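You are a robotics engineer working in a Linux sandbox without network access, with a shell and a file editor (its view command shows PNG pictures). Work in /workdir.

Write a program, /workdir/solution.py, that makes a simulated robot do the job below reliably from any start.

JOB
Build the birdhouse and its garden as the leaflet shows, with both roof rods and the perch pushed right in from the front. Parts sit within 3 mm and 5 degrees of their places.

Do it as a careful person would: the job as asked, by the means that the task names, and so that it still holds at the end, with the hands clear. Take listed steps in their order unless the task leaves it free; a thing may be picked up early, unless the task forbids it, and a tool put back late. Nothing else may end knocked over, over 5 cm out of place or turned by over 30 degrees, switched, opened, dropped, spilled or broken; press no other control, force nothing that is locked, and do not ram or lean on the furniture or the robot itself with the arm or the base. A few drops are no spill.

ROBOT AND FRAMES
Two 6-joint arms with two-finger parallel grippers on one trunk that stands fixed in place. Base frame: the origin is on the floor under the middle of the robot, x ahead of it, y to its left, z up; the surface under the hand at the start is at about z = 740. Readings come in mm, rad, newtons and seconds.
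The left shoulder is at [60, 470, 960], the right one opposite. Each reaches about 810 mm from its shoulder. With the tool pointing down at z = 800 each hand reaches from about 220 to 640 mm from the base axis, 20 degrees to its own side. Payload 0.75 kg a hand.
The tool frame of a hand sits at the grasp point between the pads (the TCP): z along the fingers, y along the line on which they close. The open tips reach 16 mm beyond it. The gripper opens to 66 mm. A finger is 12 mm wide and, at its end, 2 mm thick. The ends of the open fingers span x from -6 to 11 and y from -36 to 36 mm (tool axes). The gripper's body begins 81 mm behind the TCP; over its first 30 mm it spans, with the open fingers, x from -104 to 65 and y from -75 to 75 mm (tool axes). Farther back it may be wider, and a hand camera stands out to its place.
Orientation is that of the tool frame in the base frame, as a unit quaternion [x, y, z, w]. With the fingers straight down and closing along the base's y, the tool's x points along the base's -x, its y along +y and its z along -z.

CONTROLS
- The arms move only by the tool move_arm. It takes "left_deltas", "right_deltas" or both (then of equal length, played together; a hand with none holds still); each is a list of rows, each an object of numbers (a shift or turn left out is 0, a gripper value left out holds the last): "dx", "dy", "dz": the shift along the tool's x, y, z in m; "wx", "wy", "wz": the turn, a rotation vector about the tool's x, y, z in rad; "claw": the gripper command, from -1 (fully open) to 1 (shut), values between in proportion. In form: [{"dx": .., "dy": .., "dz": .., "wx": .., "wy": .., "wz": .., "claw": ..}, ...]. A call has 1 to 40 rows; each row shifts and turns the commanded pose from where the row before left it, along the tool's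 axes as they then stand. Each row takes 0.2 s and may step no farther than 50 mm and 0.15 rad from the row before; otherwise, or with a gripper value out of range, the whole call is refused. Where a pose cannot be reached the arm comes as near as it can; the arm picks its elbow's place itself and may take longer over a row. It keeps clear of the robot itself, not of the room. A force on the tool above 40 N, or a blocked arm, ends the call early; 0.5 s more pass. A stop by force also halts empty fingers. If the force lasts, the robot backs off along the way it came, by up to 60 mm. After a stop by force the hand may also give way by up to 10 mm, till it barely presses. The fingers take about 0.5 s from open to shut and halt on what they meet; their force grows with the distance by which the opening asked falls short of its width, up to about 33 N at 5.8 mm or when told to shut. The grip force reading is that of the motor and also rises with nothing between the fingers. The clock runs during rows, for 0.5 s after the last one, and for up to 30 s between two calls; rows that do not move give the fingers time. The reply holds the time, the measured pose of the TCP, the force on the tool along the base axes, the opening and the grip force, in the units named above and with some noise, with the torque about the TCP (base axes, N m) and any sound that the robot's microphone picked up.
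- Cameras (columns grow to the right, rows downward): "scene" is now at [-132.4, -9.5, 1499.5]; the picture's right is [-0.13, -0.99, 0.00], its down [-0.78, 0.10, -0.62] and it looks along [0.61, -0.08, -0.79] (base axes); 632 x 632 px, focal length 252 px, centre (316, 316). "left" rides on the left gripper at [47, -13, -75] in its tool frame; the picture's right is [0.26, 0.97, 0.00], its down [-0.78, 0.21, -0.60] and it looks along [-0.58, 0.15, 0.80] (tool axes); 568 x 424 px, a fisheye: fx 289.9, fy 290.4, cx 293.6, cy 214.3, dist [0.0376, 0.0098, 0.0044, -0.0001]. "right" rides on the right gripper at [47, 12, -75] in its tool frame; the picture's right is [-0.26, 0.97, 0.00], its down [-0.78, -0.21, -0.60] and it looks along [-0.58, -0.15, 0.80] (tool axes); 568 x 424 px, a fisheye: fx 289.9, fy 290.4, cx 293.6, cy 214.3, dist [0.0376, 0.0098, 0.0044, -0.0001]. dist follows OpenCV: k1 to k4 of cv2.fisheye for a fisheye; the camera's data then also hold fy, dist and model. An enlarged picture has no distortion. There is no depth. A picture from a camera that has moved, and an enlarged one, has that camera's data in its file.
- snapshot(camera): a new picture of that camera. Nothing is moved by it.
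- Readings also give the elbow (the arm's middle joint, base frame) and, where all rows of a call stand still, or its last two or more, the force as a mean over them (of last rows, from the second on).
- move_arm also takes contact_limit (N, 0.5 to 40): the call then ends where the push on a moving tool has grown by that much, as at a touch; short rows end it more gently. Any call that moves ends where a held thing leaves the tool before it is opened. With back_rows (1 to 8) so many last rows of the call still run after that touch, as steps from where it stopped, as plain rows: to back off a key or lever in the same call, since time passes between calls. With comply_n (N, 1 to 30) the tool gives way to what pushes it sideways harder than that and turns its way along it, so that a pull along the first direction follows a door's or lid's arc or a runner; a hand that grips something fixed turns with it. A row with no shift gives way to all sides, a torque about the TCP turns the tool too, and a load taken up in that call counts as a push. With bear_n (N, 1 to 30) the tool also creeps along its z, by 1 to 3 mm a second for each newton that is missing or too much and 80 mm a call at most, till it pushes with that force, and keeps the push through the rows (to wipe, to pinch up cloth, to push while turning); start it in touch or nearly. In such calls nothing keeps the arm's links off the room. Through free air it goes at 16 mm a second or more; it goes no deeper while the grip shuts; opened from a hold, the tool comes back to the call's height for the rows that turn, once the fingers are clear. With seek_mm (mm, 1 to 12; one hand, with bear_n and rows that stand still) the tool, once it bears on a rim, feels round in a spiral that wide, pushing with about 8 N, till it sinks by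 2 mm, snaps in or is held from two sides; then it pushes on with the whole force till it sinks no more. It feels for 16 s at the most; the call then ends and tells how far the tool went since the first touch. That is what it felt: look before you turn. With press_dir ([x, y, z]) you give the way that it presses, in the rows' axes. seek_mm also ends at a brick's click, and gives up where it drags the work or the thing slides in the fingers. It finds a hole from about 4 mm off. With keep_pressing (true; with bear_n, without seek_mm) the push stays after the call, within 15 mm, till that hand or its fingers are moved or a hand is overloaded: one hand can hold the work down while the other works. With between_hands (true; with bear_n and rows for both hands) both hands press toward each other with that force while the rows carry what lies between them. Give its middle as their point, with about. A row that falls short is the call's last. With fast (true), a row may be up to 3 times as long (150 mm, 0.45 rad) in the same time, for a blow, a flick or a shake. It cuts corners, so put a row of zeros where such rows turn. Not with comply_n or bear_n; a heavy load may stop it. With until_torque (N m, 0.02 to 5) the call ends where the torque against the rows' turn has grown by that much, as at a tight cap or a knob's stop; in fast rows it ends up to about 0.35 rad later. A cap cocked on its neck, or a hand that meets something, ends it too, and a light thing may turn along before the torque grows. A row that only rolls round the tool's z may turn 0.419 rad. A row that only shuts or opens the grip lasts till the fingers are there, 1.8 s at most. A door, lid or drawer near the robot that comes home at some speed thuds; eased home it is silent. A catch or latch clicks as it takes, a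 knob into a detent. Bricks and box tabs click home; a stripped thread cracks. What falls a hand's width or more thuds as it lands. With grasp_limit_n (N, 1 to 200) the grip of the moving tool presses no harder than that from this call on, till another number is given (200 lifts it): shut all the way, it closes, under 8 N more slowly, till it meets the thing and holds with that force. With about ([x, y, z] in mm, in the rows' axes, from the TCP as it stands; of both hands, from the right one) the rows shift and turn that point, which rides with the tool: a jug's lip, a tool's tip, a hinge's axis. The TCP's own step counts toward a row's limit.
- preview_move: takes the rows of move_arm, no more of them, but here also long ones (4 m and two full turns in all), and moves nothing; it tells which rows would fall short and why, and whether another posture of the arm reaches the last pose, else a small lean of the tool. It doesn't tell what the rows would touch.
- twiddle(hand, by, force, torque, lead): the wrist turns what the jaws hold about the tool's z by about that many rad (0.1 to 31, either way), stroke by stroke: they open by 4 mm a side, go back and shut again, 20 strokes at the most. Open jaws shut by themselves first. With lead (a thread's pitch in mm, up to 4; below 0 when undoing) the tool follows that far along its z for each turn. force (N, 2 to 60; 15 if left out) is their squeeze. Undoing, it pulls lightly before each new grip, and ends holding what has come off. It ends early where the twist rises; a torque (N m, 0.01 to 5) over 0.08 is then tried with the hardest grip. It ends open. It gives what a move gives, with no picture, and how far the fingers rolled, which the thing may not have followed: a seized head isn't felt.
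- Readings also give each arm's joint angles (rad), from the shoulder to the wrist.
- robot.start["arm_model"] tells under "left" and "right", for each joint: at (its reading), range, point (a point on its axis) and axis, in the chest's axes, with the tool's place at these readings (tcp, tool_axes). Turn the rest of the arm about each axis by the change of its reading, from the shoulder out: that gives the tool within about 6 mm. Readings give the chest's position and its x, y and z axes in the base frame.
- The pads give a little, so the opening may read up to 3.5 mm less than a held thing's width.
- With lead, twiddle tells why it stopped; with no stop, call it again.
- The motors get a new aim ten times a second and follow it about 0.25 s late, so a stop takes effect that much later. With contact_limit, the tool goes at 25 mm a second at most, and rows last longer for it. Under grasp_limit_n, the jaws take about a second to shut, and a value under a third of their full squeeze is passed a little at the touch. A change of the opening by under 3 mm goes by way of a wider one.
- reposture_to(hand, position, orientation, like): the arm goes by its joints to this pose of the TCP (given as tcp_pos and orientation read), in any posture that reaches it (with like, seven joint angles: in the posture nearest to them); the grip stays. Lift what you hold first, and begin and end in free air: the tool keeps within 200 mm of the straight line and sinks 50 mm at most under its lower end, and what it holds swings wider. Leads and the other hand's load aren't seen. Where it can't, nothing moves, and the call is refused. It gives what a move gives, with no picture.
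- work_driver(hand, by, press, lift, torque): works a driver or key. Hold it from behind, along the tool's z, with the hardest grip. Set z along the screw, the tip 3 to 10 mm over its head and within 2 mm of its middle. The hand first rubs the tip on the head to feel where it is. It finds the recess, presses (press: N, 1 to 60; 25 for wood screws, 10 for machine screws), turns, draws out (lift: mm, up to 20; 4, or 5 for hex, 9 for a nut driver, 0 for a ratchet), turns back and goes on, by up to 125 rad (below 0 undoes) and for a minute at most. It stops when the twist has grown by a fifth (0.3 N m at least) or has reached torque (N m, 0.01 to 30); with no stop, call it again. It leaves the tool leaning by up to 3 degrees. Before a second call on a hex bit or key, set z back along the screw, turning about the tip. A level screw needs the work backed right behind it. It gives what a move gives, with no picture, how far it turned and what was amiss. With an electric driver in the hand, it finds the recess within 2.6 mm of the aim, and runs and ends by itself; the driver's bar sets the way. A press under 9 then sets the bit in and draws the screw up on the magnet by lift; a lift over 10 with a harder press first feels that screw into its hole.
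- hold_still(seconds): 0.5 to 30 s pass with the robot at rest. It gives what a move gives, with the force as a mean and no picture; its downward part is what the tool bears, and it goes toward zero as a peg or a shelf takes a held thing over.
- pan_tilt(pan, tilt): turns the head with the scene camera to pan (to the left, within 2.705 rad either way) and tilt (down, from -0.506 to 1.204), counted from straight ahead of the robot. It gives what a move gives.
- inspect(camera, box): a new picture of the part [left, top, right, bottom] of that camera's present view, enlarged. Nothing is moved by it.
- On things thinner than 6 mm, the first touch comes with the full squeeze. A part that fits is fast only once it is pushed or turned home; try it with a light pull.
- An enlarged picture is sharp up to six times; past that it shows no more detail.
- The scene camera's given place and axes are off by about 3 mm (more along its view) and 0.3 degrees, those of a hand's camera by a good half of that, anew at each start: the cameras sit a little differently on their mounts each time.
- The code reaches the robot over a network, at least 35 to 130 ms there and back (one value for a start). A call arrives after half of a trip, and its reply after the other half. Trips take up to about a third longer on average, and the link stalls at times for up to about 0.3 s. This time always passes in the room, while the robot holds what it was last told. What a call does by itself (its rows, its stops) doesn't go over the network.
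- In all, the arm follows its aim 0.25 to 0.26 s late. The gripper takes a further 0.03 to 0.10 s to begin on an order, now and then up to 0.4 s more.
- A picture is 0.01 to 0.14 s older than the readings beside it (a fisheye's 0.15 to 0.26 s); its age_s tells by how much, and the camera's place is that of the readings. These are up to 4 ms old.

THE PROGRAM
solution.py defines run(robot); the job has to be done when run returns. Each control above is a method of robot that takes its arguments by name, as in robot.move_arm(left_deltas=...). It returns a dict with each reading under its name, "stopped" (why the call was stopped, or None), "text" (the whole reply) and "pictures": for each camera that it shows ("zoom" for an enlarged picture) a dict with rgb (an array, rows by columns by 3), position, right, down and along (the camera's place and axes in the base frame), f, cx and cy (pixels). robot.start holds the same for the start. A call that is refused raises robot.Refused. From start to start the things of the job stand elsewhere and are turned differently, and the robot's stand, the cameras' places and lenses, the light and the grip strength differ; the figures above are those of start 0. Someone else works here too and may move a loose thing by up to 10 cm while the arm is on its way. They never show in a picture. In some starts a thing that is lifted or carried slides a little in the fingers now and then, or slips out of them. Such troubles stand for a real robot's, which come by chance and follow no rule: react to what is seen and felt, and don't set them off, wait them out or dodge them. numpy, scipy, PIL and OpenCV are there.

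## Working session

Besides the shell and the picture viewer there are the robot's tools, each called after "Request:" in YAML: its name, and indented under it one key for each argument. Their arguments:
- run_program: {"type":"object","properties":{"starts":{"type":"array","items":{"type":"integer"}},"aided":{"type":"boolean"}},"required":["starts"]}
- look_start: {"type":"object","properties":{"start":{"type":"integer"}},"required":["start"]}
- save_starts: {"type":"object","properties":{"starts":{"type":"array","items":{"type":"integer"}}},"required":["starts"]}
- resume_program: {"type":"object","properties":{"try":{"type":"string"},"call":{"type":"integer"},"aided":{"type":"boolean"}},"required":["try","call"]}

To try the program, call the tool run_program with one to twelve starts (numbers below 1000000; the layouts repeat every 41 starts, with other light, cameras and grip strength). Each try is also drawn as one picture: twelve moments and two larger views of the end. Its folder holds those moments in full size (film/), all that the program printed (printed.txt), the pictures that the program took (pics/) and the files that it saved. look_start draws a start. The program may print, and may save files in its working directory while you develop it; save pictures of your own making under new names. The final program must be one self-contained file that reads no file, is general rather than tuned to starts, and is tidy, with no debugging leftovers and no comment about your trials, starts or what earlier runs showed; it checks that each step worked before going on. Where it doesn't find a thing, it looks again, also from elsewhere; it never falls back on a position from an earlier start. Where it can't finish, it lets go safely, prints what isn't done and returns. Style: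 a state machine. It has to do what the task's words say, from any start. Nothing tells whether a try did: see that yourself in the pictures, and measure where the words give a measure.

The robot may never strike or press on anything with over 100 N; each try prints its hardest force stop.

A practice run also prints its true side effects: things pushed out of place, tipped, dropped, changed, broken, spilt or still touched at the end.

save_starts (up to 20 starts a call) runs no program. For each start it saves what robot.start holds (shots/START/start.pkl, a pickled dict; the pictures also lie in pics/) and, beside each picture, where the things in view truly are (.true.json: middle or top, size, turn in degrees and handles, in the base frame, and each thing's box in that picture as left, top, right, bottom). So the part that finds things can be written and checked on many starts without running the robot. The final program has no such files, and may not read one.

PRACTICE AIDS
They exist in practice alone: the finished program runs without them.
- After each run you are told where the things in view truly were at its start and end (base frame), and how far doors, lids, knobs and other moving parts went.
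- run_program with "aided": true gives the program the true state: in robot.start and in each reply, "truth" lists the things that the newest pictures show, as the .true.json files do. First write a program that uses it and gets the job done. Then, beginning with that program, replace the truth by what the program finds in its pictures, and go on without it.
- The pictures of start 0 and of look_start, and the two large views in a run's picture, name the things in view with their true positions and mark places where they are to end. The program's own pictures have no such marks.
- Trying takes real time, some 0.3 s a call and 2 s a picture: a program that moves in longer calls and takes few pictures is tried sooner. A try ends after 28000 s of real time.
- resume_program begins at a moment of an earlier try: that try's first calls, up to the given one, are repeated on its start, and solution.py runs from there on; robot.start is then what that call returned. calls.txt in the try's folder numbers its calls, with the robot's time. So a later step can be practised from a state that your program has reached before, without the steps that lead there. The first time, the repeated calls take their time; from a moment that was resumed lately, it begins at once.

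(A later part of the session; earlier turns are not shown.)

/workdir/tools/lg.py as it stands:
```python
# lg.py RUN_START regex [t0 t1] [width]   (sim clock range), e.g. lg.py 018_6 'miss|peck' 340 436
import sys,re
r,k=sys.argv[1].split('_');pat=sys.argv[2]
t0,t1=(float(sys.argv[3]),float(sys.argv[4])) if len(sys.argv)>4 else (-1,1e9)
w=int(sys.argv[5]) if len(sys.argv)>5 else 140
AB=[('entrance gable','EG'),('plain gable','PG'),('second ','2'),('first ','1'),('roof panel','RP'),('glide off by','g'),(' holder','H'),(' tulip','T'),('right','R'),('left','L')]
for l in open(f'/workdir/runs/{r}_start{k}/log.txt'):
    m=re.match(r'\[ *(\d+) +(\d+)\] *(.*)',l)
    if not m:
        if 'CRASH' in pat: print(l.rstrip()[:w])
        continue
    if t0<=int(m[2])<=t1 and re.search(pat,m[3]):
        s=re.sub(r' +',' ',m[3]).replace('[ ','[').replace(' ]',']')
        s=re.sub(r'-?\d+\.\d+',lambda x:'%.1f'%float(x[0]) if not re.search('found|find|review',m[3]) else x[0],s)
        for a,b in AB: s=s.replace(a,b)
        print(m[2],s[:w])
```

```bash
cd /workdir && python3 tools/lg.py 036_193 '.' 755 812 200 | grep -v " fit \| learn " | head -70; echo ....; python3 tools/lg.py 036_193 'plan|site|dragged|SETB|gripped|found' 812 1030 170; sed -n 686,698p runs/036_start193/calls.txt | cut -c1-200
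```

```text
759 STATE place call 555
759 miss L fence [25.2 2.0 0.3] [-1.7 -1.0 25.2 -0.1 0.1 -0.2] pad [0.5 -0.1 22.7]
762 g [1.8 1.9 0.4] [-0.5 5.7 -1.3] 5.4
763 g [0.7 0.0 0.1] [1.5 -9.5 -2.2] 5.4
765 g [0.5 -0.3 0.7] [1.8 -8.2 -2.1] 5.4
765 peck 8.5 1 [4.2 0.7 0.2]
767 g [0.7 -0.5 3.2] [-1.8 7.6 0.6] 5.4
767 peck None 1 [0.8 0.9 0.2]
767 miss L fence [0.3 0.3 0.2] [0.1 -0.3 0.3 0.2 0.1 0.0] pad [0.7 -0.1 23.4]
767 STATE release call 565
773 g [-0.1 1.6 -3.0] [0.7 -0.5 -0.2] 12.3
773 STATE check call 568
773 miss L fence [0.2 0.2 0.2] [-0.0 -0.2 0.2 -0.0 -0.1 0.2] pad [52.4 92.9 9.8]
773 DONE L fence
773 STATE choose call 571
773 STATE arrange call 572
773 site [393.7 -124.9] 166.4 score 9.9 now [17.2] [0.7 3.9]
773 plan floor -> 5 R cost 10.5 pad [48. -101. 3.] z [-0.6 0.3 -0.7] xz -0.7 flip 1
787 surprise [-0.4 -0.1 -0.5]
790 g [-0.5 0.3 -1.0] [5.4 1.8 -2.7] 12.9
791 g [-0.5 -0.5 -1.5] [4.4 2.1 -3.2] 12.9
793 g [1.2 -0.6 1.6] [11.9 3.8 -0.4] 12.7
793 closed in floor [-0.9 0.4 -1.3]
794 gripped floor 8.8
797 SAYS stopped in row 13 (R hand): the held thing L the tool; the commanded pose is now the measured one
797 SETBACK arrange the R arm was stopped: stopped in row 13 (R hand): the held thing L the tool; the commanded pose is now the measured one 
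797 STATE recover call 583
802 g [0.1 -1.2 -2.6] [-2.8 -0.9 -1.8] 4.0
808 STATE choose call 587
808 review doubts floor 211.00 0.29 3.36
808 review doubts floor 1107.00 0.17 5.99
808 find floor [(4879, 0.81, [391.0, -73.0, 758.0], -33), (54, 0.29, [682.0, 471.0, 758.0], 81), (10, 0.32, [664.0, 463.0, 758.0], 100)]
808 found floor [390.61 -73.31 749.] -33.47 0.88
808 STATE arrange call 590
808 site [390.6 -113.3] 161.5 score 10.2 now [17.7] [0.7 3.7]
808 plan floor -> 4 R cost 12.5 pad [48. -101. 3.] z [-0.6 0.4 -0.7] xz -0.7 flip 1
....
829 gripped floor 8.3
832 SETBACK arrange the R arm was stopped: stopped in row 13 (R hand): the held thing L the tool; the commanded pose is now the measured one 
843 found floor [387.22 -81.09 749.] -38.51 0.89
843 site [387.2 -121.1] 156.5 score 10.9 now [16.4] [0.7 3.2]
843 plan floor -> 4 R cost 13.5 pad [48. -101. 3.] z [-0.6 0.4 -0.7] xz -0.7 flip 1
863 gripped floor 8.6
866 SETBACK arrange the R arm was stopped: stopped in row 13 (R hand): the held thing L the tool; the commanded pose is now the measured one 
877 found floor [384.19 -87.21 749.] -42.52 0.89
877 site [384.2 -47.2] -177.5 score 11.4 now [17.8] [0.7 4.6]
877 plan floor -> 4 R cost 12.5 pad [48. -101. 3.] z [-0.5 0.5 -0.7] xz -0.7 flip 1
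897 gripped floor 8.4
900 SETBACK arrange the R arm was stopped: stopped in row 14 (R hand): the held thing L the tool; the commanded pose is now the measured one 
911 found floor [386.41 -79.37 749.] -44.99 0.86
911 site [386.4 -119.4] 165.0 score 10.1 now [16.9] [0.7 3.9]
911 plan floor -> 3 R cost 15.5 pad [48. -101. 3.] z [-0.5 0.5 -0.7] xz -0.7 flip 1
931 gripped floor 8.3
934 SETBACK arrange the R arm was stopped: stopped in row 12 (R hand): the held thing L the tool; the commanded pose is now the measured one 
945 site [386.3 -119.3] 165.1 score 10.2 now [16.9] [0.7 4.]
945 plan floor -> 3 R cost 16.5 pad [48. -101. 3.] z [-0.5 0.5 -0.7] xz -0.7 flip 1
971 gripped floor 8.3
974 SETBACK arrange the R arm was stopped: stopped in row 13 (R hand): the held thing L the tool; the commanded pose is now the measured one 
984 site [384.1 -123.1] 162.5 score 10.6 now [17.6] [0.7 3.4]
984 plan floor -> 4 R cost 16.5 pad [48. -101. 3.] z [-0.5 0.5 -0.7] xz -0.7 flip 1
1016 gripped floor 8.1
1022 SETBACK arrange the R arm was stopped: stopped in row 5 (R hand): the force on the tool passed its limit at 41 N (the readings are from after the stop); the commanded pos
686 1010.0 s move_arm
687 1011.4 s move_arm
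688 1012.8 s move_arm
689 1014.7 s move_arm
690 1015.9 s move_arm
691 1020.0 s move_arm
692 1021.5 s move_arm
693 1022.7 s move_arm
694 1023.9 s move_arm
695 1025.9 s move_arm
696 1031.3 s move_arm
697 1031.4 s inspect
698 1031.6 s inspect
```

```bash
cd /workdir && sed -n 195,330p src/f_plan.py
```

```text
    return [grip for x, z, angle, width, opening in spots for side in ((1, -1) if x else (1,))
            for grip in pinch_grips(shift(side * x, 3, z) @ turn(Y, side * angle) @ pose(rotation=np.c_[Z, X, Y]),
                                    width, opening, 4.8, 3, range(-30, 31, 15))]


def both_sides(grips):
    return [(twin @ frame, *rest) for frame, *rest in grips for twin in HALF_TURN]


class Kind:
    """How things of one shape are handled.

    A grip is given as the pads' pose on the thing, its cost, the width there and the fingers' opening for it.
    The twins are the turns that leave the thing the same; the noses are the points that go in first.
    The spare grips serve only to pass the thing to the other hand.
    """

    def __init__(self, twins, noses, grips, spare_grips=()):
        pads, self.costs, self.widths, self.openings = (np.repeat(column, 2, 0) for column in zip(*grips, *spare_grips))
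        pads[1::2] = pads[1::2] @ HALF_TURN[1]
        self.grips, self.twins, self.noses = twins @ (pads @ pose(-PAD))[:, None], twins, noses
        self.spare = np.arange(len(pads)) >= 2 * len(grips)


def floor_grips():
    """Pinches between a slot and the floor's edge."""
    bars = [bar for side in (-1, 1) for bar in [(shift(70.075 * side, HOUSE_Y - 5) @ ACROSS, 29.85, 0),
                                                (shift(48 * side, -100.575), 8.85, 0.5),
                                                (shift(28 * side, 92.575), 24.85, 1)]]
    return [grip for frame, width, cost in bars for grip in pinch_grips(frame, width, width + 4.4, 5.8, cost)]


GABLE_SPOTS = [(0, 116, 0, 60, 0, 0), (36, 92, -30, 75, 20, 2)]
GABLE_SIDES = [(44, 50, 45, 120, 75, 0.5)]
GABLE_TABS = [(-28, 0, -8), (28, 0, -8)]
LUG_PINCH = (42.1, 115.2, PITCH, 20, 28)
TULIP = Kind(turn(Z, ALL_ROUND), [(0, 0, -8)], round_grips(np.eye(4), [(37, 22, 90, 180, 165, 0)], 8, 14),
             round_grips(np.eye(4), [(15, 8, 90, 105, 90, 0.5), (-5, 8, 0, 75, 30, 5)], 5, 12))
KINDS = {SHAPES[name]: kind for name, kind in {
    "floor": Kind(HALF_TURN[:1], [], floor_grips()),
    "plain gable": Kind(HALF_TURN, GABLE_TABS, board_grips(GABLE_SPOTS),
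                        board_grips(GABLE_SIDES, step=15) + flat_grips([LUG_PINCH])),
    "entrance gable": Kind(HALF_TURN[:1], GABLE_TABS, both_sides(board_grips(GABLE_SPOTS, 24)), both_sides(
        board_grips(GABLE_SIDES, step=15) + flat_grips([LUG_PINCH, (34.9, 80, 0, 40.2, 52)]))),
    "wall": Kind(HALF_TURN, [(-20, 0, -8), (20, 0, -8)],
                 board_grips([(0, 81, 0, 60, 0, 0), (12, 82, -45, 45, 0, 0.3), (22, 83, -45, 45, 0, 0.8)]),
                 board_grips([(34, 72, 15, 60, 45, 0.3), (33, 40, 45, 120, 90, 0.3)], step=15)
                 + flat_grips([(24.9, 60, 0, 37.2, 45), (0, 78.8, np.pi / 2, 24.5, 33)])),
    "ridge": Kind(HALF_TURN, [(-47, 0, 0), (47, 0, 0)], board_grips([(0, 29, 0, 60, 0, 0), (13, 36, -60, 60, 0, 0.7)]),
                  board_grips([(48, 32, 15, 135, 75, 0.3), (25, 12, 135, 225, 180, 0.5)], step=15)
                  + board_grips([(53, 41, 30, 75, 45, 1)])
                  + flat_grips([(30, 26, np.pi / 2, 52, 62), (58, 4, 0, 14.1, 18.8)])),
    "roof": Kind(np.concatenate([HALF_TURN, HALF_TURN @ turn(X, np.pi)]), [(-47, 0, 0), (47, 0, 0)],
                 board_grips([(53.5 + tip_reach(90 - tilt), z, tilt, tilt, 70, z / 60)
                              for z in (0, 12, 24, 34) for tilt in np.arange(30, 91, 7.5)]),
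                 board_grips([(15, 30, -45, 45, 0, 0.3)], step=15) + flat_grips([(57.65, 0, 0, 14.7, 19.4)])),
    "rod": Kind(turn(Y, ALL_ROUND), [(0, 128, 0)], round_grips(LYING, [(-10, 14, 15, 90, 45, 0)], 5, 9),
                round_grips(LYING, [(50, 6, 60, 120, 90, 0.5)], 3.5, 12)),
    "perch": Kind(turn(Y, ALL_ROUND), [(0, 16, 0)],
                  round_grips(LYING, [(-32, 13, 15, 75, 45, 0.2), (-19, 13, 30, 90, 45, 0)], 3.5, 9),
                  round_grips(LYING, [(9, 8, 90, 135, 105, 0.5)], 3.5, 9)
                  + pinch_grips(shift(y=-12), 56, 66, 3.5, 1, [0])),
    "fence": Kind(HALF_TURN, [(-14, 0, -8), (14, 0, -8)],
                  board_grips([(0, 23, 0, 60, 0, 0), (8, 24, -60, 60, 0, 0.3), (23, 24, -45, 75, 15, 1.2)])
                  + pinch_grips(shift(z=21) @ ACROSS, 60, 66, 7, 0.7, range(0, 61, 15)),
                  board_grips([(23, 8, 105, 150, 120, 0.5)], step=15)
                  + flat_grips([(0, 14, 0, 60, 66), (8, 14.75, np.pi / 2, 46.5, 56)])),
    "pink tulip": TULIP,
    "yellow tulip": TULIP,
}.items()}


Miss = namedtuple("Miss", "out aside turned")


class Seat:
    """A place for a part on a base, and the way out of it.

    The gates tell how far out along that way the part meets a narrow opening.
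    A swerve is a sideways shift that the way takes on between two such depths.
    """

    def __init__(self, name, shape, base, local, gates, out=Z, swerve=(0 * Z, (0, 1))):
        self.name, self.shape, self.base, self.local = name, shape, base, local
        self.gates, self.out, self.swerve, self.hover = gates, out, swerve, max(gates[0] + HOVER, swerve[1][1] + 6)
        self.part, self.done = None, False

    @property
    def way(self):
        return self.base.pose[:3, :3] @ self.out

    def pose_at(self, depth):
        aside = np.multiply.outer(np.interp(depth, self.swerve[1], (0, 1)), self.swerve[0])
        return self.base.pose @ pose(np.multiply.outer(depth, self.out) + aside) @ self.local

    def stages(self, grips):
        """For each grip the tool's poses when hovering, half way in, home and drawn back."""
        poses = self.pose_at([self.hover, self.hover / 2, 0]) @ grips[..., None, :, :]
        return np.concatenate([poses, poses[..., -1:, :, :] @ shift(z=-STANDOFF)], -3)

    def miss(self, frame, points=None):
        """How far a part's noses, or these points, are out along the way and aside of it, and how far it is turned."""
        points = points or KINDS[self.shape].noses
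        places = carry(frame, points)
        out = (places - carry(self.pose_at(0), points)) @ self.way
        aside = norm(np.cross(places - carry(self.pose_at(out.mean()), points), self.way))
        turned_by = step_of(inverse(self.pose_at(0)) @ frame)[3:] * (1 - self.shape.axis)
        return Miss(out.max(), aside.max(), norm(turned_by))

    def holds(self, frame, millimetres, degrees):
        out, aside, turned_by = self.miss(frame, [self.shape.middle])
        return np.hypot(out, aside) < millimetres and turned_by < degrees * DEG


def leaflet_steps(floor):
    """The seats that each step of the leaflet fills."""
    def seat(name, shape, *more):
        return Seat(name, SHAPES[shape], floor, *more)

    sides = (("left", -1), ("right", 1))
    return [
        [seat("back gable", "plain gable", shift(y=BACK_Y), [8.5])],
        [seat("front gable", "entrance gable", shift(y=FRONT_Y), [8.5])],
        [seat(name + " wall", "wall", shift(52 * side, HOUSE_Y) @ ACROSS, [126.5, 8.5], Z, (-9 * side * X, (11.5, 120)))
         for name, side in sides],
        [seat("ridge", "ridge", shift(0, HOUSE_Y, 107.7) @ ACROSS, [27, 14.6, 12.3])],
        [seat(name + " roof panel", "roof", shift(y=HOUSE_Y) @ slope(side) @ pose(3 * Z, np.c_[Y, Z, X]), [20],
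              slope(side)[:3, 2]) for name, side in sides],
        [seat(name + " rod", "rod", shift(y=HOUSE_Y - 65) @ slope(side) @ shift(z=EYE_HEIGHT), [113, 19], -Y,
              (6 * slope(side)[:3, 2], (116, 140))) for name, side in sides],
        [seat("perch", "perch", shift(0, FRONT_Y - 9, 44), [16], -Y)],
        [seat(name + " fence", "fence", shift(48 * side, -93), [8.5]) for name, side in sides]
        + [seat(name, name, shift(60 * side, -58), [8]) for name, side in (("pink tulip", -1), ("yellow tulip", 1))],
    ]
```

```bash
cd /workdir && sed -n 330,700p src/f_plan.py
```

```text
# ---------------------------------------------------------------- planning

# A plan for one hand to move a part: into a seat, to the other hand (passes_on), or over the table (slide).
# With a skew the hand comes turned about the vertical, and the part follows as the fingers shut.
Transfer = namedtuple("Transfer", "cost arm part seat grip width opening flip skew passes_on slide",
                      defaults=[0.0, False, None])
HANDOVER_COST, MOST_HINDRANCE = 3.0, 5.0
# The poses in which a part may change hands.
MEETINGS = pose((370, 0, 1040), Rotation.from_quat(RANDOM.normal(size=(1500, 4))).as_matrix())


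def skewed(tools, skew):
    """The tool's poses turned about the vertical through the pads."""
    return about(place_of(tools, PAD), turn(Z, skew)) @ tools


def gripping_pose(plan):
    return skewed(plan.part.pose @ plan.grip, plan.skew)


def pick_stages(tools):
    """The tool's poses around grips: standing off, half way, gripping and lifted."""
    return np.stack([tools @ shift(z=-STANDOFF), tools @ shift(z=-STANDOFF / 2), tools, shift(z=LIFT) @ tools], -3)


def rate(arm, stages, gaps, things, touched=None):
    """Costs and wrist bends for the stages (grips x twins x 4) of picking or placing; one gap for each grip."""
    poses, gaps = stages.reshape(-1, 4, 4, 4), np.repeat(gaps, stages.shape[1])
    joints, costs = easiest(arm, poses)
    spare = np.where(np.isfinite(costs), 25.0, 0)
    for stage in (2, 0, 1, 3):
        live = spare > 0
        if live.any():
            spare[live] = np.minimum.reduce([spare[live], arm_room(arm, joints[live, stage], things),
                                             hand_room(poses[live, stage], gaps[live], things, touched)])
    return (costs + tightness(spare)).reshape(stages.shape[:2]), np.sign(joints[:, 0, 4]).reshape(stages.shape[:2])


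def rate_picks(arm, part, things, failures=(), skew=0.0):
    """Costs and wrist bends for picking a part with each grip and twin; grips like failed ones cost more."""
    kind = KINDS[part.shape]
    costs, flips = rate(arm, pick_stages(skewed(part.pose @ kind.grips, skew)), kind.openings, things, part)
    for failed in failures:
        if failed.arm is arm and failed.part is part:
            costs += np.exp(-norm(step_of(inverse(failed.grip) @ kind.grips) / np.repeat([20, 0.3], 3)))
    return costs + kind.costs[:, None], flips


def rate_placing(arm, seat, things):
    """For each grip the cost of bringing a part into the seat with it."""
    kind = KINDS[seat.shape]
    costs = np.full(len(kind.costs), np.inf)
    costs[~kind.spare] = rate(arm, seat.stages(kind.grips[~kind.spare]), kind.widths[~kind.spare] + 5, things)[0].min(1)
    return costs


def transfer(cost, arm, part, seat, index, flip, skew=0.0):
    kind, row = KINDS[part.shape], index[0]
    return Transfer(cost, arm, part, seat, kind.grips[index], kind.widths[row], kind.openings[row], flip, skew)


def best_few(costs, count):
    """The indices of the least finite costs, best first."""
    order = np.argsort(costs, None)[:min(count, np.isfinite(costs).sum())]
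    return [np.unravel_index(index, costs.shape) for index in order]


def plan_transfer(world, arms, part, seat, failures, skew=0.0):
    """The cheapest way for one hand to pick a part where it is and bring it into a seat."""
    plans = []
    for arm in arms:
        costs, flips = rate_picks(arm, part, world.obstacles(), failures, skew)
        if np.isfinite(costs).any():
            costs += rate_placing(arm, seat, world.obstacles(part))[:, None]
        plans += [transfer(costs[index], arm, part, seat, index, flips[index], skew) for index in best_few(costs, 1)]
    return cheapest(plans)


def cheapest(plans):
    return min((plan for plan in plans if plan is not None and np.isfinite(plan.cost)),
               key=lambda plan: plan.cost, default=None)


def plan_placing(world, arm, seat, failed):
    """The held part's best twin for a seat and the wrist's bend for it; the present one has failed so many times."""
    twins = KINDS[seat.shape].twins
    stages = seat.stages(twins @ inverse(arm.held.local))
    joints, costs = easiest(arm, stages)
    things, tools = world.obstacles(arm.held), stages.reshape(-1, 4, 4)
    spare = np.minimum(arm_room(arm, joints.reshape(-1, 6), things), hand_room(tools, arm.gap + 3, things))
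    costs += tightness(spare.reshape(len(twins), -1).min(1) + 2) + failed / 2 * (norm(step_of(twins)[:, 3:]) < 20 * DEG)
    return next(((twins[index], np.sign(joints[index][0, 4])) for index in best_few(costs, 1)), None)


def plan_meeting(giver, hold, grip, opening, things):
    """The cost and the two postures in which one hand has a part by this hold and the other by this grip."""
    arms = giver, giver.other
    joints, costs = zip(*[easiest(arm, MEETINGS[:, None] @ tool @ shift(z=[0, -STANDOFF]))
                          for arm, tool in zip(arms, (hold, grip))])
    costs = sum(cost + 0.05 * (posture[:, 0, 3:] ** 2) @ (2, 0, 1) for cost, posture in zip(costs, joints))
    for (index,) in best_few(costs, 10):
        giving, taking = (posture[index] for posture in joints)
        around = things + giver.ghosts(giving[0])[:3]
        spare = [arm_room(giver, giving, things), hand_room(giver.tool(giving), opening, things),
                 arm_room(giver.other, taking, around), hand_room(giver.other.tool(taking), opening, around)]
        if np.min(spare) > 10:
            return costs[index], giving[0], taking[0]
    return np.inf, None, None


def rate_partners(kind, hold, opening):
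    """For each grip and twin the cost of taking a part with it from a hand that has it by this hold."""
    tools, gaps = MEETINGS[0] @ kind.grips.reshape(-1, 4, 4), np.repeat(kind.openings, len(kind.twins))
    spare = np.where(kind.grips[..., :3, 2] @ hold[:3, 2] < 0.75, 25.0, 0).ravel()
    for own, other in ((0, 0), (25, 0), (0, 25)):
        live = spare > 3.6
        giver = hand_at(MEETINGS[0] @ hold @ shift(z=-other), opening)
        spare[live] = np.minimum(spare[live], hand_room(tools[live] @ shift(z=-own), gaps[live], giver))
    return HANDOVER_COST + kind.costs[:, None] + tightness(spare / 2 - 1.5).reshape(len(kind.costs), -1)


@functools.cache
def spare_partners(kind):
    """The costs of passing a part from each spare grip to each grip."""
    return np.array([rate_partners(kind, hold, opening).min(1)
                     for hold, opening in zip(kind.grips[kind.spare, 0], kind.openings[kind.spare])])


def rate_holds(world, arms, part, seat):
    """For each arm and grip the cost of getting a part from there into its seat, maybe by handovers."""
    kind = KINDS[part.shape]
    costs = {arm: rate_placing(arm, seat, world.obstacles(part)) for arm in arms}
    for arm in 2 * arms:
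        costs[arm][kind.spare] = (spare_partners(kind) + costs[arm.other]).min(1)
    return costs


def plan_handover(world, giving, holds):
    """The other hand's transfer of a part that it takes over, and the posture in which it is held out to it."""
    part, taker = giving.part, giving.arm.other
    kind, things = KINDS[part.shape], world.obstacles(part)
    costs = rate_partners(kind, giving.grip, giving.opening) + holds[taker][:, None]
    for index in best_few(costs, 12):
        taking = transfer(costs[index], taker, part, giving.seat, index, 1)
        cost, held_out, posture = plan_meeting(giving.arm, giving.grip, taking.grip, taking.opening, things)
        if cost < 2:
            return taking._replace(flip=np.sign(posture[4]), passes_on=kind.spare[index[0]]), held_out
    return None, None


def plan_relay(world, arms, part, seat, failures, skew=0.0):
    """The cheapest pick of a part that goes to its seat by way of the other hand."""
    holds, plans = rate_holds(world, arms, part, seat), []
    for arm in arms:
        costs, flips = rate_picks(arm, part, world.obstacles(), failures, skew)
        costs[costs > costs.min(1, keepdims=True)] = np.inf
        spare = KINDS[part.shape].spare[:, None]
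        spare_picks = best_few(np.where(spare, costs + holds[arm][:, None], np.inf), 3)
        for index in spare_picks + best_few(np.where(spare, np.inf, costs), 8):
            pick = transfer(costs[index], arm, part, seat, index, flips[index], skew)
            taking = plan_handover(world, pick, holds)[0]
            if taking is not None:
                plans.append(pick._replace(cost=pick.cost + taking.cost, passes_on=True))
    return cheapest(plans)


def plan_parking(world, arms, tulip, failures):
    """A transfer of a tulip to a free hole of the garden holder."""
    holder = world["garden holder"]
    holes = [shift(0, y, 15) for y in (25, 75)]
    taken = [thing.local[1, 3] for thing in world.group(holder) if thing is not holder]
    return cheapest(plan_transfer(world, arms, tulip, Seat("garden holder", tulip.shape, holder, hole, [8]), failures)
                    for hole in holes if all(abs(y - hole[1, 3]) > 20 for y in taken))


def plan_push(world, arms, part):
    """A stroke of the shut fingertips that slides a part to where it can be picked."""
    shape, middle, things, plans = part.shape, part.middle, world.obstacles(part), []
    points = carry(part.pose, probes(shape))
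    pinches = np.array([frame for frame, *_ in pinch_grips(pose(), 0, 0, -1.5, 0)])
    leans = turn(Z, ALL_ROUND[::2, None]) @ pinches @ pose(-PAD)
    for way in turn(Z, ALL_ROUND)[:, :3, 0]:
        strokes = np.outer(np.arange(10, 130, 10), way)
        free = clearance(shape, pose(strokes + 3 * Z) @ part.pose, things, False) > 0
        free &= world.over_table(middle + strokes, 50)
        in_line = points[np.abs(np.cross(points - middle, way)[:, 2]) < 9]
        behind = middle + way * (((in_line - middle) @ way).min() - 10)
        tools = shift(*behind[:2], points[:, 2].min()) @ leans
        for arm, stroke in itertools.product(arms, strokes[np.minimum.accumulate(free)][2::4]):
            stages = np.stack([tools @ shift(z=-STANDOFF), tools, pose(stroke / 2) @ tools, pose(stroke) @ tools], -3)
            costs, flips = rate(arm, stages, np.full(len(tools), 2), things + [part], part)
            for index in best_few(costs, 1):
                moved = Body(part.name, shape, None, pose(stroke) @ part.pose)
                cost = costs[index] + 2 * rate_picks(arm, moved, things + [moved])[0].min() + norm(stroke) / 100
                plans.append(Transfer(cost, arm, part, None, inverse(part.pose) @ tools[index],
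                                      width=-10, opening=2, flip=flips[index], slide=stroke + 5 * way))
    return cheapest(plans)


def plan_setting_down(world, arm):
    """The posture that has the held part lowest on a free place of the table."""
    shape = arm.held.shape
    spots = RANDOM.uniform((world.near_edge + 90, -400, 0), (world.far_edge - 90, 480, 0), (len(MEETINGS), 3))
    frames = pose(spots, MEETINGS[:, :3, :3]) @ pose(-shape.middle)
    frames = shift(z=TABLE_Z + 2 - carry(frames, probes(shape))[..., 2].min(1)) @ frames
    joints, costs = easiest(arm, frames[:, None] @ inverse(arm.held.local) @ shift(z=[0, -STANDOFF]))
    costs += place_of(frames, shape.middle)[:, 2] / 10 - clearance(shape, frames, world.obstacles(arm.held), False) / 2
    costs[room(world, arm, joints[:, 0]) < 1] = np.inf
    if not np.isfinite(costs).any():
        raise Setback(f"there is no place to set the {arm.held.name} down")
    return joints[np.argmin(costs), 0]


def hindrance(part, picks, sites, height):
    """For each site, how much dearer the best pick of a part gets with a house of this height standing there."""
    ranked, extra = best_few(picks, picks.size), np.full(len(sites), MOST_HINDRANCE)
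    swept = carry(shift(z=[0, -STANDOFF]), probes(SHAPES["palm"])).reshape(-1, 3)[::5]
    for index in ranked[::len(ranked) // 30 + 1]:
        open_sites = extra > picks[index] - picks.min()
        x, y, z = carry(inverse(sites[open_sites]) @ part.pose @ KINDS[part.shape].grips[index], swept).T
        over_roof = np.abs(x) * np.sin(PITCH) + (z - APEX) * np.cos(PITCH) - 20
        spare = np.maximum.reduce([np.abs(x) - 72, np.abs(y - HOUSE_Y) - 65, z - height, over_roof]).min(0)
        extra[open_sites] = np.minimum(extra[open_sites], picks[index] - picks.min() + np.maximum(14 - spare, 0) / 4)
    return extra


def site_costs(world, arms, work, sites):
    """For each (part, seat) of the work in turn, its cost with the floor at each of the sites."""
    floor, rows = world["floor"], []
    house = [Body(thing.name, thing.shape, None, thing.pose) for thing in world.group(floor)
             if all(thing is not part for part, _ in work)]
    gone = world.group(floor)
    for part, seat in work:
        kind, best = KINDS[part.shape], np.full(len(sites), np.inf)
        gone.append(part)
        stages = seat.stages(kind.grips.reshape(-1, 4, 4))
        fits = tightness(hand_room(stages[:, 2], np.repeat(kind.widths, len(kind.twins)) + 5, house))
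        fits[np.repeat(kind.spare, len(kind.twins))] = np.inf
        stages = inverse(floor.pose) @ stages[:, [0, 2]]
        picks, extras = [kind.costs[:, None]] * 2, np.zeros((2, len(sites)))
        if part.known and floor not in part.chain():
            height = extent_of(*house)[:, 2].max() - floor.pose[2, 3]
            picks = [rate_picks(arm, part, world.obstacles(*gone))[0] for arm in arms]
            extras = np.array([hindrance(part, costs, sites, height) for costs in picks])
        relayed = np.repeat(kind.costs, len(kind.twins)) + fits + HANDOVER_COST + 1
        for arm, costs, extra in zip(arms, picks, extras):
            direct = np.repeat(costs.min(1), len(kind.twins)) + fits
            ranked = best_few(np.minimum(direct, relayed), 120)
            for index in ranked[::len(ranked) // 40 + 1]:
                fetching = np.minimum(direct[index] + extra, relayed[index] + extras.min(0))
                open_sites = best > fetching
                tools = sites[open_sites, None] @ stages[index]
                strains = easiest(arm, tools)[1] + tightness(deck_room(tools[:, 0]))
                best[open_sites] = np.minimum(best[open_sites], strains + fetching[open_sites])
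        rows.append(best)
        house.append(Body(part.name, part.shape, None, seat.pose_at(0)))
    return np.array(rows)


def floor_room(sites, things):
    """For each pose of the floor, how far its outline keeps from the things, seen from above."""
    spare = np.full(sites.shape[:-2], 60.0)
    for thing in things:
        points = carry(thing.pose, thing.shape.edge_points)
        points = points[np.unique(np.round(points[:, :2] / 10), axis=0, return_index=True)[1]]
        near = norm(sites[..., :2, 3] - thing.middle[:2]) < thing.shape.radius + SHAPES["floor"].radius + 40
        beyond = np.abs(carry(inverse(sites[near]), points)[..., :2]) - SHAPES["floor"].high[:2]
        spare[near] = np.minimum(spare[near], beyond.max(-1).min(-1))
    return spare


def plan_drag(world, arms, work, reluctance):
    """The floor's way to the site that suits the coming work best, and the loose tulips that are in that way.

    The reluctance is the gain that it takes to move the floor at all.
    """
    floor = world["floor"]
    start = floor.pose[:3, 3]
    xs, ys = (middle + 20 * np.arange(min((low - middle) // 20, 0), max((high - middle) // 20, 0) + 1)
              for middle, low, high in ((start[0], 320, 640), (start[1], -200, 200)))
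    sites = shift(xs[:, None, None], ys[:, None], start[2]) @ turn(Z, heading(floor.pose) + ALL_ROUND)
    here = (np.argmin(np.abs(xs - start[0])), np.argmin(np.abs(ys - start[1])), 0)
    others = [thing for thing in world.known() if floor not in thing.chain()]
    tulips = [thing for thing in others if teeters(thing)]
    spare = np.minimum(floor_room(sites, [thing for thing in others if thing not in tulips]),
                       carry(sites, floor.shape.corners)[..., 0].min(-1) - world.near_edge + 15)
    crowded = sum((floor_room(sites, [tulip]) < 22 for tulip in tulips), np.zeros(spare.shape))
    toll = np.where(spare < min(5, spare[here] - 2), np.inf, np.maximum(18 - spare, 0) ** 2 / 200 + 0.2 * crowded)
    moves = np.indices((3, 3, 3)).reshape(3, -1).T - 1
    efforts = 0.12 * norm(moves * (1, 1, 1.6))
    effort = np.full(spare.shape, np.inf)
    effort[here] = 0
    for _ in range(50):
        padded = np.pad(effort, ((1, 1), (1, 1), (0, 0)), constant_values=np.inf)
        arrivals = np.array([np.roll(padded, move, (0, 1, 2))[1:-1, 1:-1] + cost for move, cost in zip(moves, efforts)])
        effort = np.minimum(effort, arrivals.min(0) + toll)
    nodes = np.argwhere(np.isfinite(effort) & ((sites[..., 0, 3] < 570) | (effort == 0)))
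    index = tuple(nodes.T)
    costs = np.minimum(site_costs(world, arms, work, sites[index]), 12)
    excess = costs - costs.min(1, keepdims=True)
    turned_away = 2.5 * (1 - sites[index][:, 0, 1])
    scores = (np.maximum.accumulate(excess).mean(0) + excess.sum(0) + excess[0] + turned_away
              + effort[index] + (effort[index] > 0) * (reluctance + crowded[index] + 2 * toll[index]))
    path = [tuple(nodes[np.argmin(scores)])]
    log("site", sites[path[0]][:2, 3], heading(sites[path[0]]) / DEG, "score", scores.min(), "now", scores[effort[index] == 0], costs[:, np.argmin(scores)].round(1))  #DBG
    arrivals[len(moves) // 2] = np.inf
    while path[0] != here and len(path) < 60:
        path.insert(0, tuple((path[0] - moves[np.argmin(arrivals[(slice(None), *path[0])])]) % spare.shape))
    way = sites[tuple(np.transpose(path))]
    return way[1:], [tulip for tulip in tulips if floor_room(way[1:], [tulip]).min(initial=60) < 22]


def plan_leg(world, arms, way, failures):
    """The pinch between a slot and the floor's edge that gets farthest along the floor's way, and how far."""
    floor, plans = world["floor"], []
    kind, house = KINDS[floor.shape], world.group(floor)
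    for arm, flip in itertools.product(arms, (1, -1)):
        picks = rate_picks(arm, floor, world.obstacles(), failures)[0][:, 0]
        for index in np.nonzero(np.isfinite(picks))[0]:
            tools = np.concatenate([floor.pose[None], way]) @ kind.grips[index, 0]
            joints = arm.solve(np.stack([tools, tools @ shift(z=-STANDOFF)]), flip, 0)
            things = world.obstacles(*house)
            spare = np.minimum(arm_room(arm, joints[0], things), hand_room(tools, kind.openings[index], things))
            costs = np.maximum.accumulate(strain(joints).max(0) + tightness(spare))[1:]
            count = np.isfinite(costs).sum()
            if count:
                cost = picks[index] + costs[count - 1] + (count < len(way)) * 2 + len(way) - count
                plans.append(transfer(cost, arm, floor, None, (index, 0), flip)._replace(slide=way[:count]))
    return cheapest(plans)
```

```bash
cd /workdir && cat src/e_arm.py
```

```text
# ---------------------------------------------------------------- the arms

UPPER_ARM, FOREARM, HAND = np.array([59.55, 0, 300]), 300.0, 199.7
JOINT_LOW = np.array([-2.2, -1.75, 0.36, -2.98, -1.77, -2.98])
JOINT_HIGH = np.array([2.2, 1.17, 2.85, 2.98, 1.95, 2.98])
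# How far each joint sags for each N m of load, and how far friction lets it trail its command.
SAG = np.array([0, 2.8, 2.3, 11, 6, 45]) / 1000
FRICTION = np.array([2.5, 3.2, 6.5, 2.2, 2.6, 2.0]) / 1000
LOAD_FRICTION = np.array([0, 1.6, 0, 0, 0, 0]) / 1000
LEAST_TURN = np.array([0.6, 0.6, 0.8, 1.5, 1.5, 2.0]) / 1000
WIDEST = 66.0
# The middle of the pads in the tool's frame.
PAD = np.array([4.0, 0, 10])
# The spread of the joints' zeros, of their bending under load, and of the shoulder's and the camera's places.
TUNING_SPREAD = np.r_[[2.5 * DEG] * 6, 0.002, 0.002, 0.01, 0.01, [4] * 3, [0.25 * DEG] * 3, [1.8] * 3, [0.17 * DEG] * 3]
MODEL_DOUBT = doubt(0.8, 0.25)

SHAPES.update({
    "deck": Shape([block((-220, 190), (-600, 600), (770, 818), ROBOT)], 50),
    "mast": Shape([block((-230, -175), (-30, 30), (818, 1400), ROBOT)], 50),
    "shoulder": Shape([block((-25, 145), (-85, 85), (818, 900), ROBOT)], 50),
    "upper arm": Shape([block((-25, 25), (-52, 52), (0, 325), ROBOT),
                        block((0, 85), (-52, 52), (275, 325), ROBOT)], 20),
    "forearm": Shape([block((-25, 25), (-52, 52), (-25, 90), ROBOT),
                      block((-25, 25), (-32, 32), (90, 215), ROBOT)], 10),
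    "wrist": Shape([block((-22, 22), (-32, 32), (-90, 18), ROBOT)], 10),
    "palm": Shape([block((-36, 36), (-36, 36), (-212, -100), ROBOT),
                   block((-30, 32), (-76, 76), (-102, -78), ROBOT),
                   block((30, 66), (-32, 32), (-112, -72), ROBOT),
                   block((-106, -30), (-26, 26), (-155, -84), ROBOT)], 6),
    "finger": Shape([
        Solid(rectangle(2.5, 4.8, 19, 9.6), 0, 16.3, ROBOT, top=rectangle(4.4, 1.1, 11, 2.2)),
        Solid(rectangle(1.5, 11.5, 44, 20), -30, 0, ROBOT, top=rectangle(2.5, 4.8, 19, 9.6)),
        Solid(rectangle(1, 14, 58, 24), -47, -30, ROBOT, top=rectangle(1.5, 11.5, 44, 20)),
        Solid(rectangle(1, 14, 58, 24), -72, -47, ROBOT)], 3),
})


class Setback(Exception):
    """A step did not work out."""


class Unseen(Setback):
    """The pictures do not show a thing where it was thought to be."""

    @property
    def thing(self):
        return self.args[0]

    def __str__(self):
        return f"the {self.thing.name} is not seen where it should be"


def link_frames(joints):
    """Frames of the upper arm, forearm, wrist and tool, from the shoulder."""
    q = np.moveaxis(joints, -1, 0)
    upper = turn(Z, q[0]) @ turn(Y, q[1])
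    fore = upper @ pose(UPPER_ARM) @ turn(Y, q[2])
    wrist = fore @ shift(z=FOREARM) @ turn(Z, q[3])
    return upper, fore, wrist, wrist @ turn(Y, q[4]) @ turn(Z, q[5]) @ shift(z=HAND)


def joint_loads(joints):
    """The torque of the arm's weight on each joint, in N m."""
    upper, fore, wrist, tool = (frame[..., :3, :3] for frame in link_frames(joints))
    hand = 0.755 * tool @ Z
    lower = hand + 3.4 * fore @ Z
    whole = lower + 5.9 * upper @ unit(UPPER_ARM)
    pairs = [(0 * whole, whole), (upper @ Y, whole), (fore @ Y, lower), (fore @ Z, hand), (wrist @ Y, hand),
             (tool @ Z, -0.1 * tool @ X)]
    return np.stack([axis[..., 1] * lever[..., 0] - axis[..., 0] * lever[..., 1] for axis, lever in pairs], -1)


def joints_for(tool, flip):
    """Joint angles for tool poses seen from the shoulder; flip is the sign of the wrist's bend."""
    wrist = place_of(tool, -HAND * Z)
    length, kink = norm(UPPER_ARM), np.arctan2(UPPER_ARM[0], UPPER_ARM[2])
    bend = np.arccos(np.clip(((wrist ** 2).sum(-1) - length ** 2 - FOREARM ** 2) / (2 * length * FOREARM), -1, 1))
    lean = (np.arctan2(norm(wrist[..., :2]), wrist[..., 2])
            - np.arctan2(FOREARM * np.sin(bend), length + FOREARM * np.cos(bend)))
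    waist = np.arctan2(wrist[..., 1], wrist[..., 0])
    rest = turn(Y, -lean - bend) @ turn(Z, -waist) @ tool
    return np.stack([waist, lean - kink, bend + kink, np.arctan2(flip * rest[..., 1, 2], flip * rest[..., 0, 2]),
                     flip * np.arccos(np.clip(rest[..., 2, 2], -1, 1)),
                     np.arctan2(flip * rest[..., 2, 1], -flip * rest[..., 2, 0])], -1)


def within_limits(joints, slack=0):
    return ((joints > JOINT_LOW - slack) & (joints < JOINT_HIGH + slack)).all(-1)


class Arm:
    """One arm: where its hand truly is, as learnt from its camera, and how to get it somewhere."""

    def __init__(self, robot, side):
        self.robot, self.side = robot, side
        self.sign = 1 if side == "left" else -1
        self.shoulder = shift(60, 470 * self.sign, 960)
        self.joint_signs = np.array([-self.sign, 1, 1, -self.sign, 1, -self.sign])
        self.tuning, self.tuning_root = np.zeros(len(TUNING_SPREAD)), np.diag(TUNING_SPREAD)
        self.sightings, self.leftovers = [], np.zeros((0, 6))
        self.hand = Body(side + " hand", SHAPES["palm"])
        self.limbs = [Body(name, SHAPES[name]) for name in ("upper arm", "forearm", "wrist")] + [self.hand]
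        self.fingers = [Body("finger", SHAPES["finger"], self.hand) for _ in range(2)]
        self.held = self.errand = self.other = self.way_back = None
        self.shut = False
        self.read(robot.start)
        picture = robot.start["pictures"][side]
        self.mount = inverse(self.reading) @ picture_pose(picture)
        self.camera = Camera(side, picture, self.hand, self.mount)
        self.command = self.joints - SAG * joint_loads(self.joints)

    def read(self, reply):
        side = self.side
        self.reading = pose(reply[side + "_tcp_pos"], Rotation.from_quat(reply[side + "_orientation"]).as_matrix())
        self.gap = reply[side + "_finger_gap"]
        self.force = np.array(reply.get(side + "_mean force", reply[side + "_wrist_force"]))  #DBG
        self.refine(np.delete(reply[side + "_joint angles"], 2) * self.joint_signs)

    def refine(self, joints):
        """Sharpens the coarse joint readings by the reading of the tool's pose."""
        weights = np.r_[[5.0] * 3, [800] * 3]
        trials = joints + np.vstack([np.zeros(6), np.eye(6)]) * 5e-4
        errors = step_of(inverse(self.reading) @ self.shoulder @ link_frames(trials)[3]) * weights
        slopes = (errors[1:] - errors[0]).T
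        self.joints = joints - 5e-4 * np.linalg.solve(slopes.T @ slopes + np.eye(6), slopes.T @ errors[0])
        self.place_links()

    def place_links(self):
        for limb, frame in zip(self.limbs, self.frames(self.joints)):
            limb.local = frame
        self.hand.local = self.hand.local @ self.trim(self.joints)
        for finger, frame in zip(self.fingers, finger_frames(self.gap)):
            finger.local = frame

    def ghosts(self, joints):
        """Bodies for the limbs and fingers as they would stand in a posture."""
        frames = self.frames(joints)
        limbs = [Body(limb.name, limb.shape, None, frame) for limb, frame in zip(self.limbs[:3], frames)]
        return limbs + hand_at(frames[3], self.gap)

    @property
    def flip(self):
        return 1 if self.joints[4] >= 0 else -1

    def bending(self, joints, tuning):
        """What the true joint angles have over their readings."""
        bend = np.zeros(tuning.shape[:-1] + (6,))
        bend[..., 1:5] = tuning[..., 6:10]
        return tuning[..., :6] + bend * joint_loads(joints)

    def frames(self, joints, tuning=None):
        """The true frames of the limbs at these joint readings."""
        tuning = self.tuning if tuning is None else tuning
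        shoulder = self.shoulder @ nudge(tuning[..., 10:16])
        return [shoulder @ frame for frame in link_frames(joints + self.bending(joints, tuning))]

    def trim(self, joints):
        """What the tuned model left unexplained in nearby postures."""
        postures = np.array([sighting[0] for sighting in self.sightings]).reshape(-1, 6)
        weights = (norm(joints[..., None, :] - postures) / 0.4 + 1e-3) ** -4
        return nudge(weights @ self.leftovers / (weights.sum(-1, keepdims=True) + 1))

    def tool(self, joints):
        return self.frames(joints)[3] @ self.trim(joints)

    def solve(self, poses, flip, rounds=2):
        """The joint readings at which the hand truly has these poses."""
        poses = inverse(self.shoulder @ nudge(self.tuning[10:16])) @ poses
        joints = joints_for(poses, flip) - self.tuning[:6]
        for _ in range(rounds):
            joints = joints_for(poses @ inverse(self.trim(joints)), flip) - self.bending(joints, self.tuning)
        return joints

    def camera_errors(self, joints, seen):
        """How far the model's camera lies from where it was seen, and the slopes of that by the tuning."""
        trials = (self.tuning + np.vstack([0 * TUNING_SPREAD, np.diag(TUNING_SPREAD)]) / 100)[:, None]
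        errors = step_of(self.camera.local @ inverse(seen) @ self.frames(joints, trials)[3] @ self.mount
                         @ nudge(trials[..., 16:]) @ inverse(self.camera.local))
        return errors[0], np.moveaxis(errors[1:] - errors[0], 0, -1) * 100 / TUNING_SPREAD

    def hand_doubt(self):
        """The covariance of the hand's pose in the present posture."""
        root = self.camera_errors(self.joints[None], self.camera.pose)[1][0] @ self.tuning_root
        return root @ root.T + 2 * MODEL_DOUBT

    def learn(self):
        """Retunes the model after the hand's pose has been fitted to pictures."""
        self.sightings = [sighting for sighting in self.sightings if norm(sighting[0] - self.joints) > 0.2]
        self.sightings.append((self.joints, self.camera.pose,
                               np.linalg.cholesky(np.linalg.inv(4 * self.hand.covariance + MODEL_DOUBT)).T))
        note("row", "sightings", (self.side, self.joints, self.camera.pose, self.hand.covariance, self.mount))  #DBG
        joints, seen, weights = (np.array(column) for column in zip(*self.sightings))
        for _ in range(3):
            errors, slopes = self.camera_errors(joints, seen)
            errors, slopes = weights @ errors[..., None], weights @ slopes
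            trust = (1 + (errors ** 2).sum(1, keepdims=True) / 15) ** -0.5 if len(joints) > 4 else 1
            errors, slopes = (errors * trust).ravel(), (slopes * trust).reshape(-1, len(self.tuning))
            covariance = np.linalg.inv(slopes.T @ slopes + np.diag(TUNING_SPREAD ** -2))
            self.tuning = self.tuning - covariance @ (slopes.T @ errors + self.tuning / TUNING_SPREAD ** 2)
        self.tuning_root = np.linalg.cholesky((covariance + covariance.T) / 2)
        mount = self.mount @ nudge(self.tuning[16:])
        if self.held is not None:
            self.held.local = mount @ inverse(self.camera.local) @ self.held.local
        self.camera.local = mount
        self.leftovers = step_of(inverse(self.frames(joints)[3]) @ seen @ inverse(mount))
        log("  learn", self.side, len(joints), "left over", self.leftovers[-1, :3], self.leftovers[-1, 3:] / DEG)  #DBG
        self.place_links()

    def play(self, steps, **options):
        """Sends rows of steps, each maybe with a gripper command; reads both arms and tells if all were reached."""
        keys = ("dx", "dy", "dz", "wx", "wy", "wz", "claw")
        rows = [dict(zip(keys, map(float, (*step[:3] / 1000, *step[3:])))) for step in steps]
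        reply = self.robot.move_arm(**{self.side + "_deltas": rows}, **options)
        note("clock", reply["clock"])  #DBG
        self.read(reply)
        self.other.read(reply)
        note("reply", reply)  #DBG
        reached = not reply["stopped"] and "out of reach" not in reply["text"]
        if not reached:
            self.command = self.joints - SAG * joint_loads(self.joints)
        if reply["stopped"]:
            raise Setback(f"the {self.side} arm was stopped: {reply['stopped']}")
        return reached

    def grip(self, gap):
        self.shut = gap == 0
        self.play([np.r_[np.zeros(6), claw(gap)]] * 2)

    def follow(self, path, gain=0.8, **options):
        """Goes through rows of joint readings, leading each joint by its sag and friction.

        The lead against friction is taken back at the end, so that the arm rests without creeping.
        The gain is the share of the final miss that later moves allow for.
        A call ends once the wrist has bent the other way, since the robot may not follow it there.
        """
        legs = np.split(path, np.nonzero(path[:-2, 4] * self.flip < -0.25)[0][:1] + 1)
        for rows in [rows for leg in legs for rows in np.array_split(leg, len(leg) // 33 + 1)]:
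            loads = joint_loads(rows)
            leads = np.clip(np.diff(rows, axis=0, prepend=self.joints[None]) / 1e-4, -1, 1)
            leads *= np.abs(rows - self.joints).max(0) > LEAST_TURN
            commands = rows - SAG * loads + leads * (FRICTION + LOAD_FRICTION * np.abs(loads))
            commands = np.vstack([self.command, commands, commands[-1], rows[-1] - SAG * loads[-1]])
            tools = link_frames(commands)[3]
            tools = np.concatenate([tools[:1]] + [between(a, b, 49, 0.147) for a, b in zip(tools, tools[1:])])
            steps, self.command = step_of(inverse(tools[:-1]) @ tools[1:]), commands[-1]
            started = self.joints  #DBG
            reached = self.play(steps, **options)
            note("row", "moves", (self.side, started, rows, leads[-1], self.joints, gain, self.force, options))  #DBG
            miss = self.joints - rows[-1]
            if np.abs(miss).max() > 0.6:
                self.reposture(rows[-1])
            elif reached:
                self.command = self.command + gain * miss
            elif np.abs(miss).max() > 0.1:
                raise Setback(f"the {self.side} arm fell short of its goal")

    def reposture(self, joints):
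        """Has the robot take up a posture that it did not keep to while following the tool's poses."""
        command = joints - SAG * joint_loads(joints)
        goal = self.shoulder @ link_frames(command)[3]
        log("  REPOSTURE", self.joints, joints)  #DBG
        try:
            self.read(self.robot.reposture_to(
                hand=self.side, like=np.insert(command * self.joint_signs, 2, 0).tolist(),
                position=goal[:3, 3].tolist(), orientation=Rotation.from_matrix(goal[:3, :3]).as_quat().tolist()))
            self.command = command
        except self.robot.Refused as refusal:
            self.command = self.joints - SAG * joint_loads(self.joints)
            raise Setback(f"the {self.side} arm cannot change its posture: {refusal}") from refusal

    def paced(self, corners, speed):
        """Rows along joint-space corners that start and end gently; speed is in mm a row."""
        corners = np.vstack([self.joints, corners])
        dense = np.vstack([corners[:1]] + [np.linspace(a, b, 13)[1:] for a, b in zip(corners, corners[1:])])
        tools = link_frames(dense)[3]
        steps = step_of(inverse(tools[:-1]) @ tools[1:])
        swings = np.abs(np.diff(dense, axis=0)).max(1)
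        effort = np.maximum.reduce([norm(steps[:, :3]), 290 * norm(steps[:, 3:]), 200 * swings])
        progress = np.r_[0, np.cumsum(effort + 1e-9)]
        ramp = 3 if speed > 20 else 2
        count = int(progress[-1] / speed) + ramp
        strides = np.minimum(np.minimum(np.arange(count) + 1, count - np.arange(count)), ramp)
        marks = np.cumsum(strides) / strides.sum() * progress[-1]
        return np.stack([np.interp(marks, progress, column) for column in dense.T], 1)

    def track(self, poses):
        """Joint readings along poses that go on from the present posture."""
        both = np.stack([self.solve(poses, 1), self.solve(poses, -1)], 1)
        path = [self.joints]
        for pair in both:
            path.append(pair[np.argmin(norm(pair - path[-1]))])
        path = np.array(path)
        if np.abs(np.diff(path, axis=0)).max() > 0.7 or not within_limits(path[1:], 0.05).all():
            raise Setback(f"the {self.side} hand cannot get there in a straight line")
        return path[1:]

    def glide(self, *goals, speed=14, gain=0.7):
        """Takes the hand in straight lines through true poses; the robot plays yielding rows most exactly."""
        poses = np.concatenate([between(a, b, 8, 0.04) for a, b in zip((self.hand.pose, *goals), goals)])
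        self.follow(self.paced(self.track(poses), speed), gain, comply_n=30)
        log("  glide off by", place_of(self.hand.pose, PAD) - place_of(goals[-1], PAD), self.force, self.gap)  #DBG

    def settle(self, goal, tolerance, tries=3):
        """Glides to a pose till the pads are within the tolerance of their place."""
        for _ in range(tries):
            if norm(place_of(goal, PAD) - place_of(self.hand.pose, PAD)) > tolerance:
                self.glide(goal, speed=7, gain=0.5)

    def press(self, goal, way, speed, stir=0):
        """A glide that may be held up along one direction; only its miss across that is allowed for later.

        With a stir it goes on round a spiral of that radius, which loosens a part that is wedged.
        """
        shares = np.linspace(0, 1, 7 * int(stir) + 1)
        spiral = (turn(way, shares * stir * 4)[:, :3, :3] @ axes(way, X + Z)[:, 0]) * stir * shares[:, None]
        self.glide(*(pose(spiral) @ goal), goal, speed=speed, gain=0)
        level = pose(way * (way @ (self.hand.pose - goal)[:3, 3])) @ goal
        self.command = self.command + 0.3 * (self.joints - self.track(level[None])[0])


def claw(gap):
    """The gripper command for an opening."""
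    return 1 - 2 * min(gap, WIDEST) / WIDEST


def finger_frames(gap):
    """The two fingers' places in the tool's frame; the second is a mirror image."""
    return [np.diag([1, side, 1, 1]) @ shift(y=gap / 2) for side in (1, -1)]


def hand_at(tool, gap):
    """Bodies for a palm and its fingers at a tool pose."""
    fingers = [Body("finger", SHAPES["finger"], None, tool @ frame) for frame in finger_frames(gap)]
    return [Body("palm", SHAPES["palm"], None, tool), *fingers]
```

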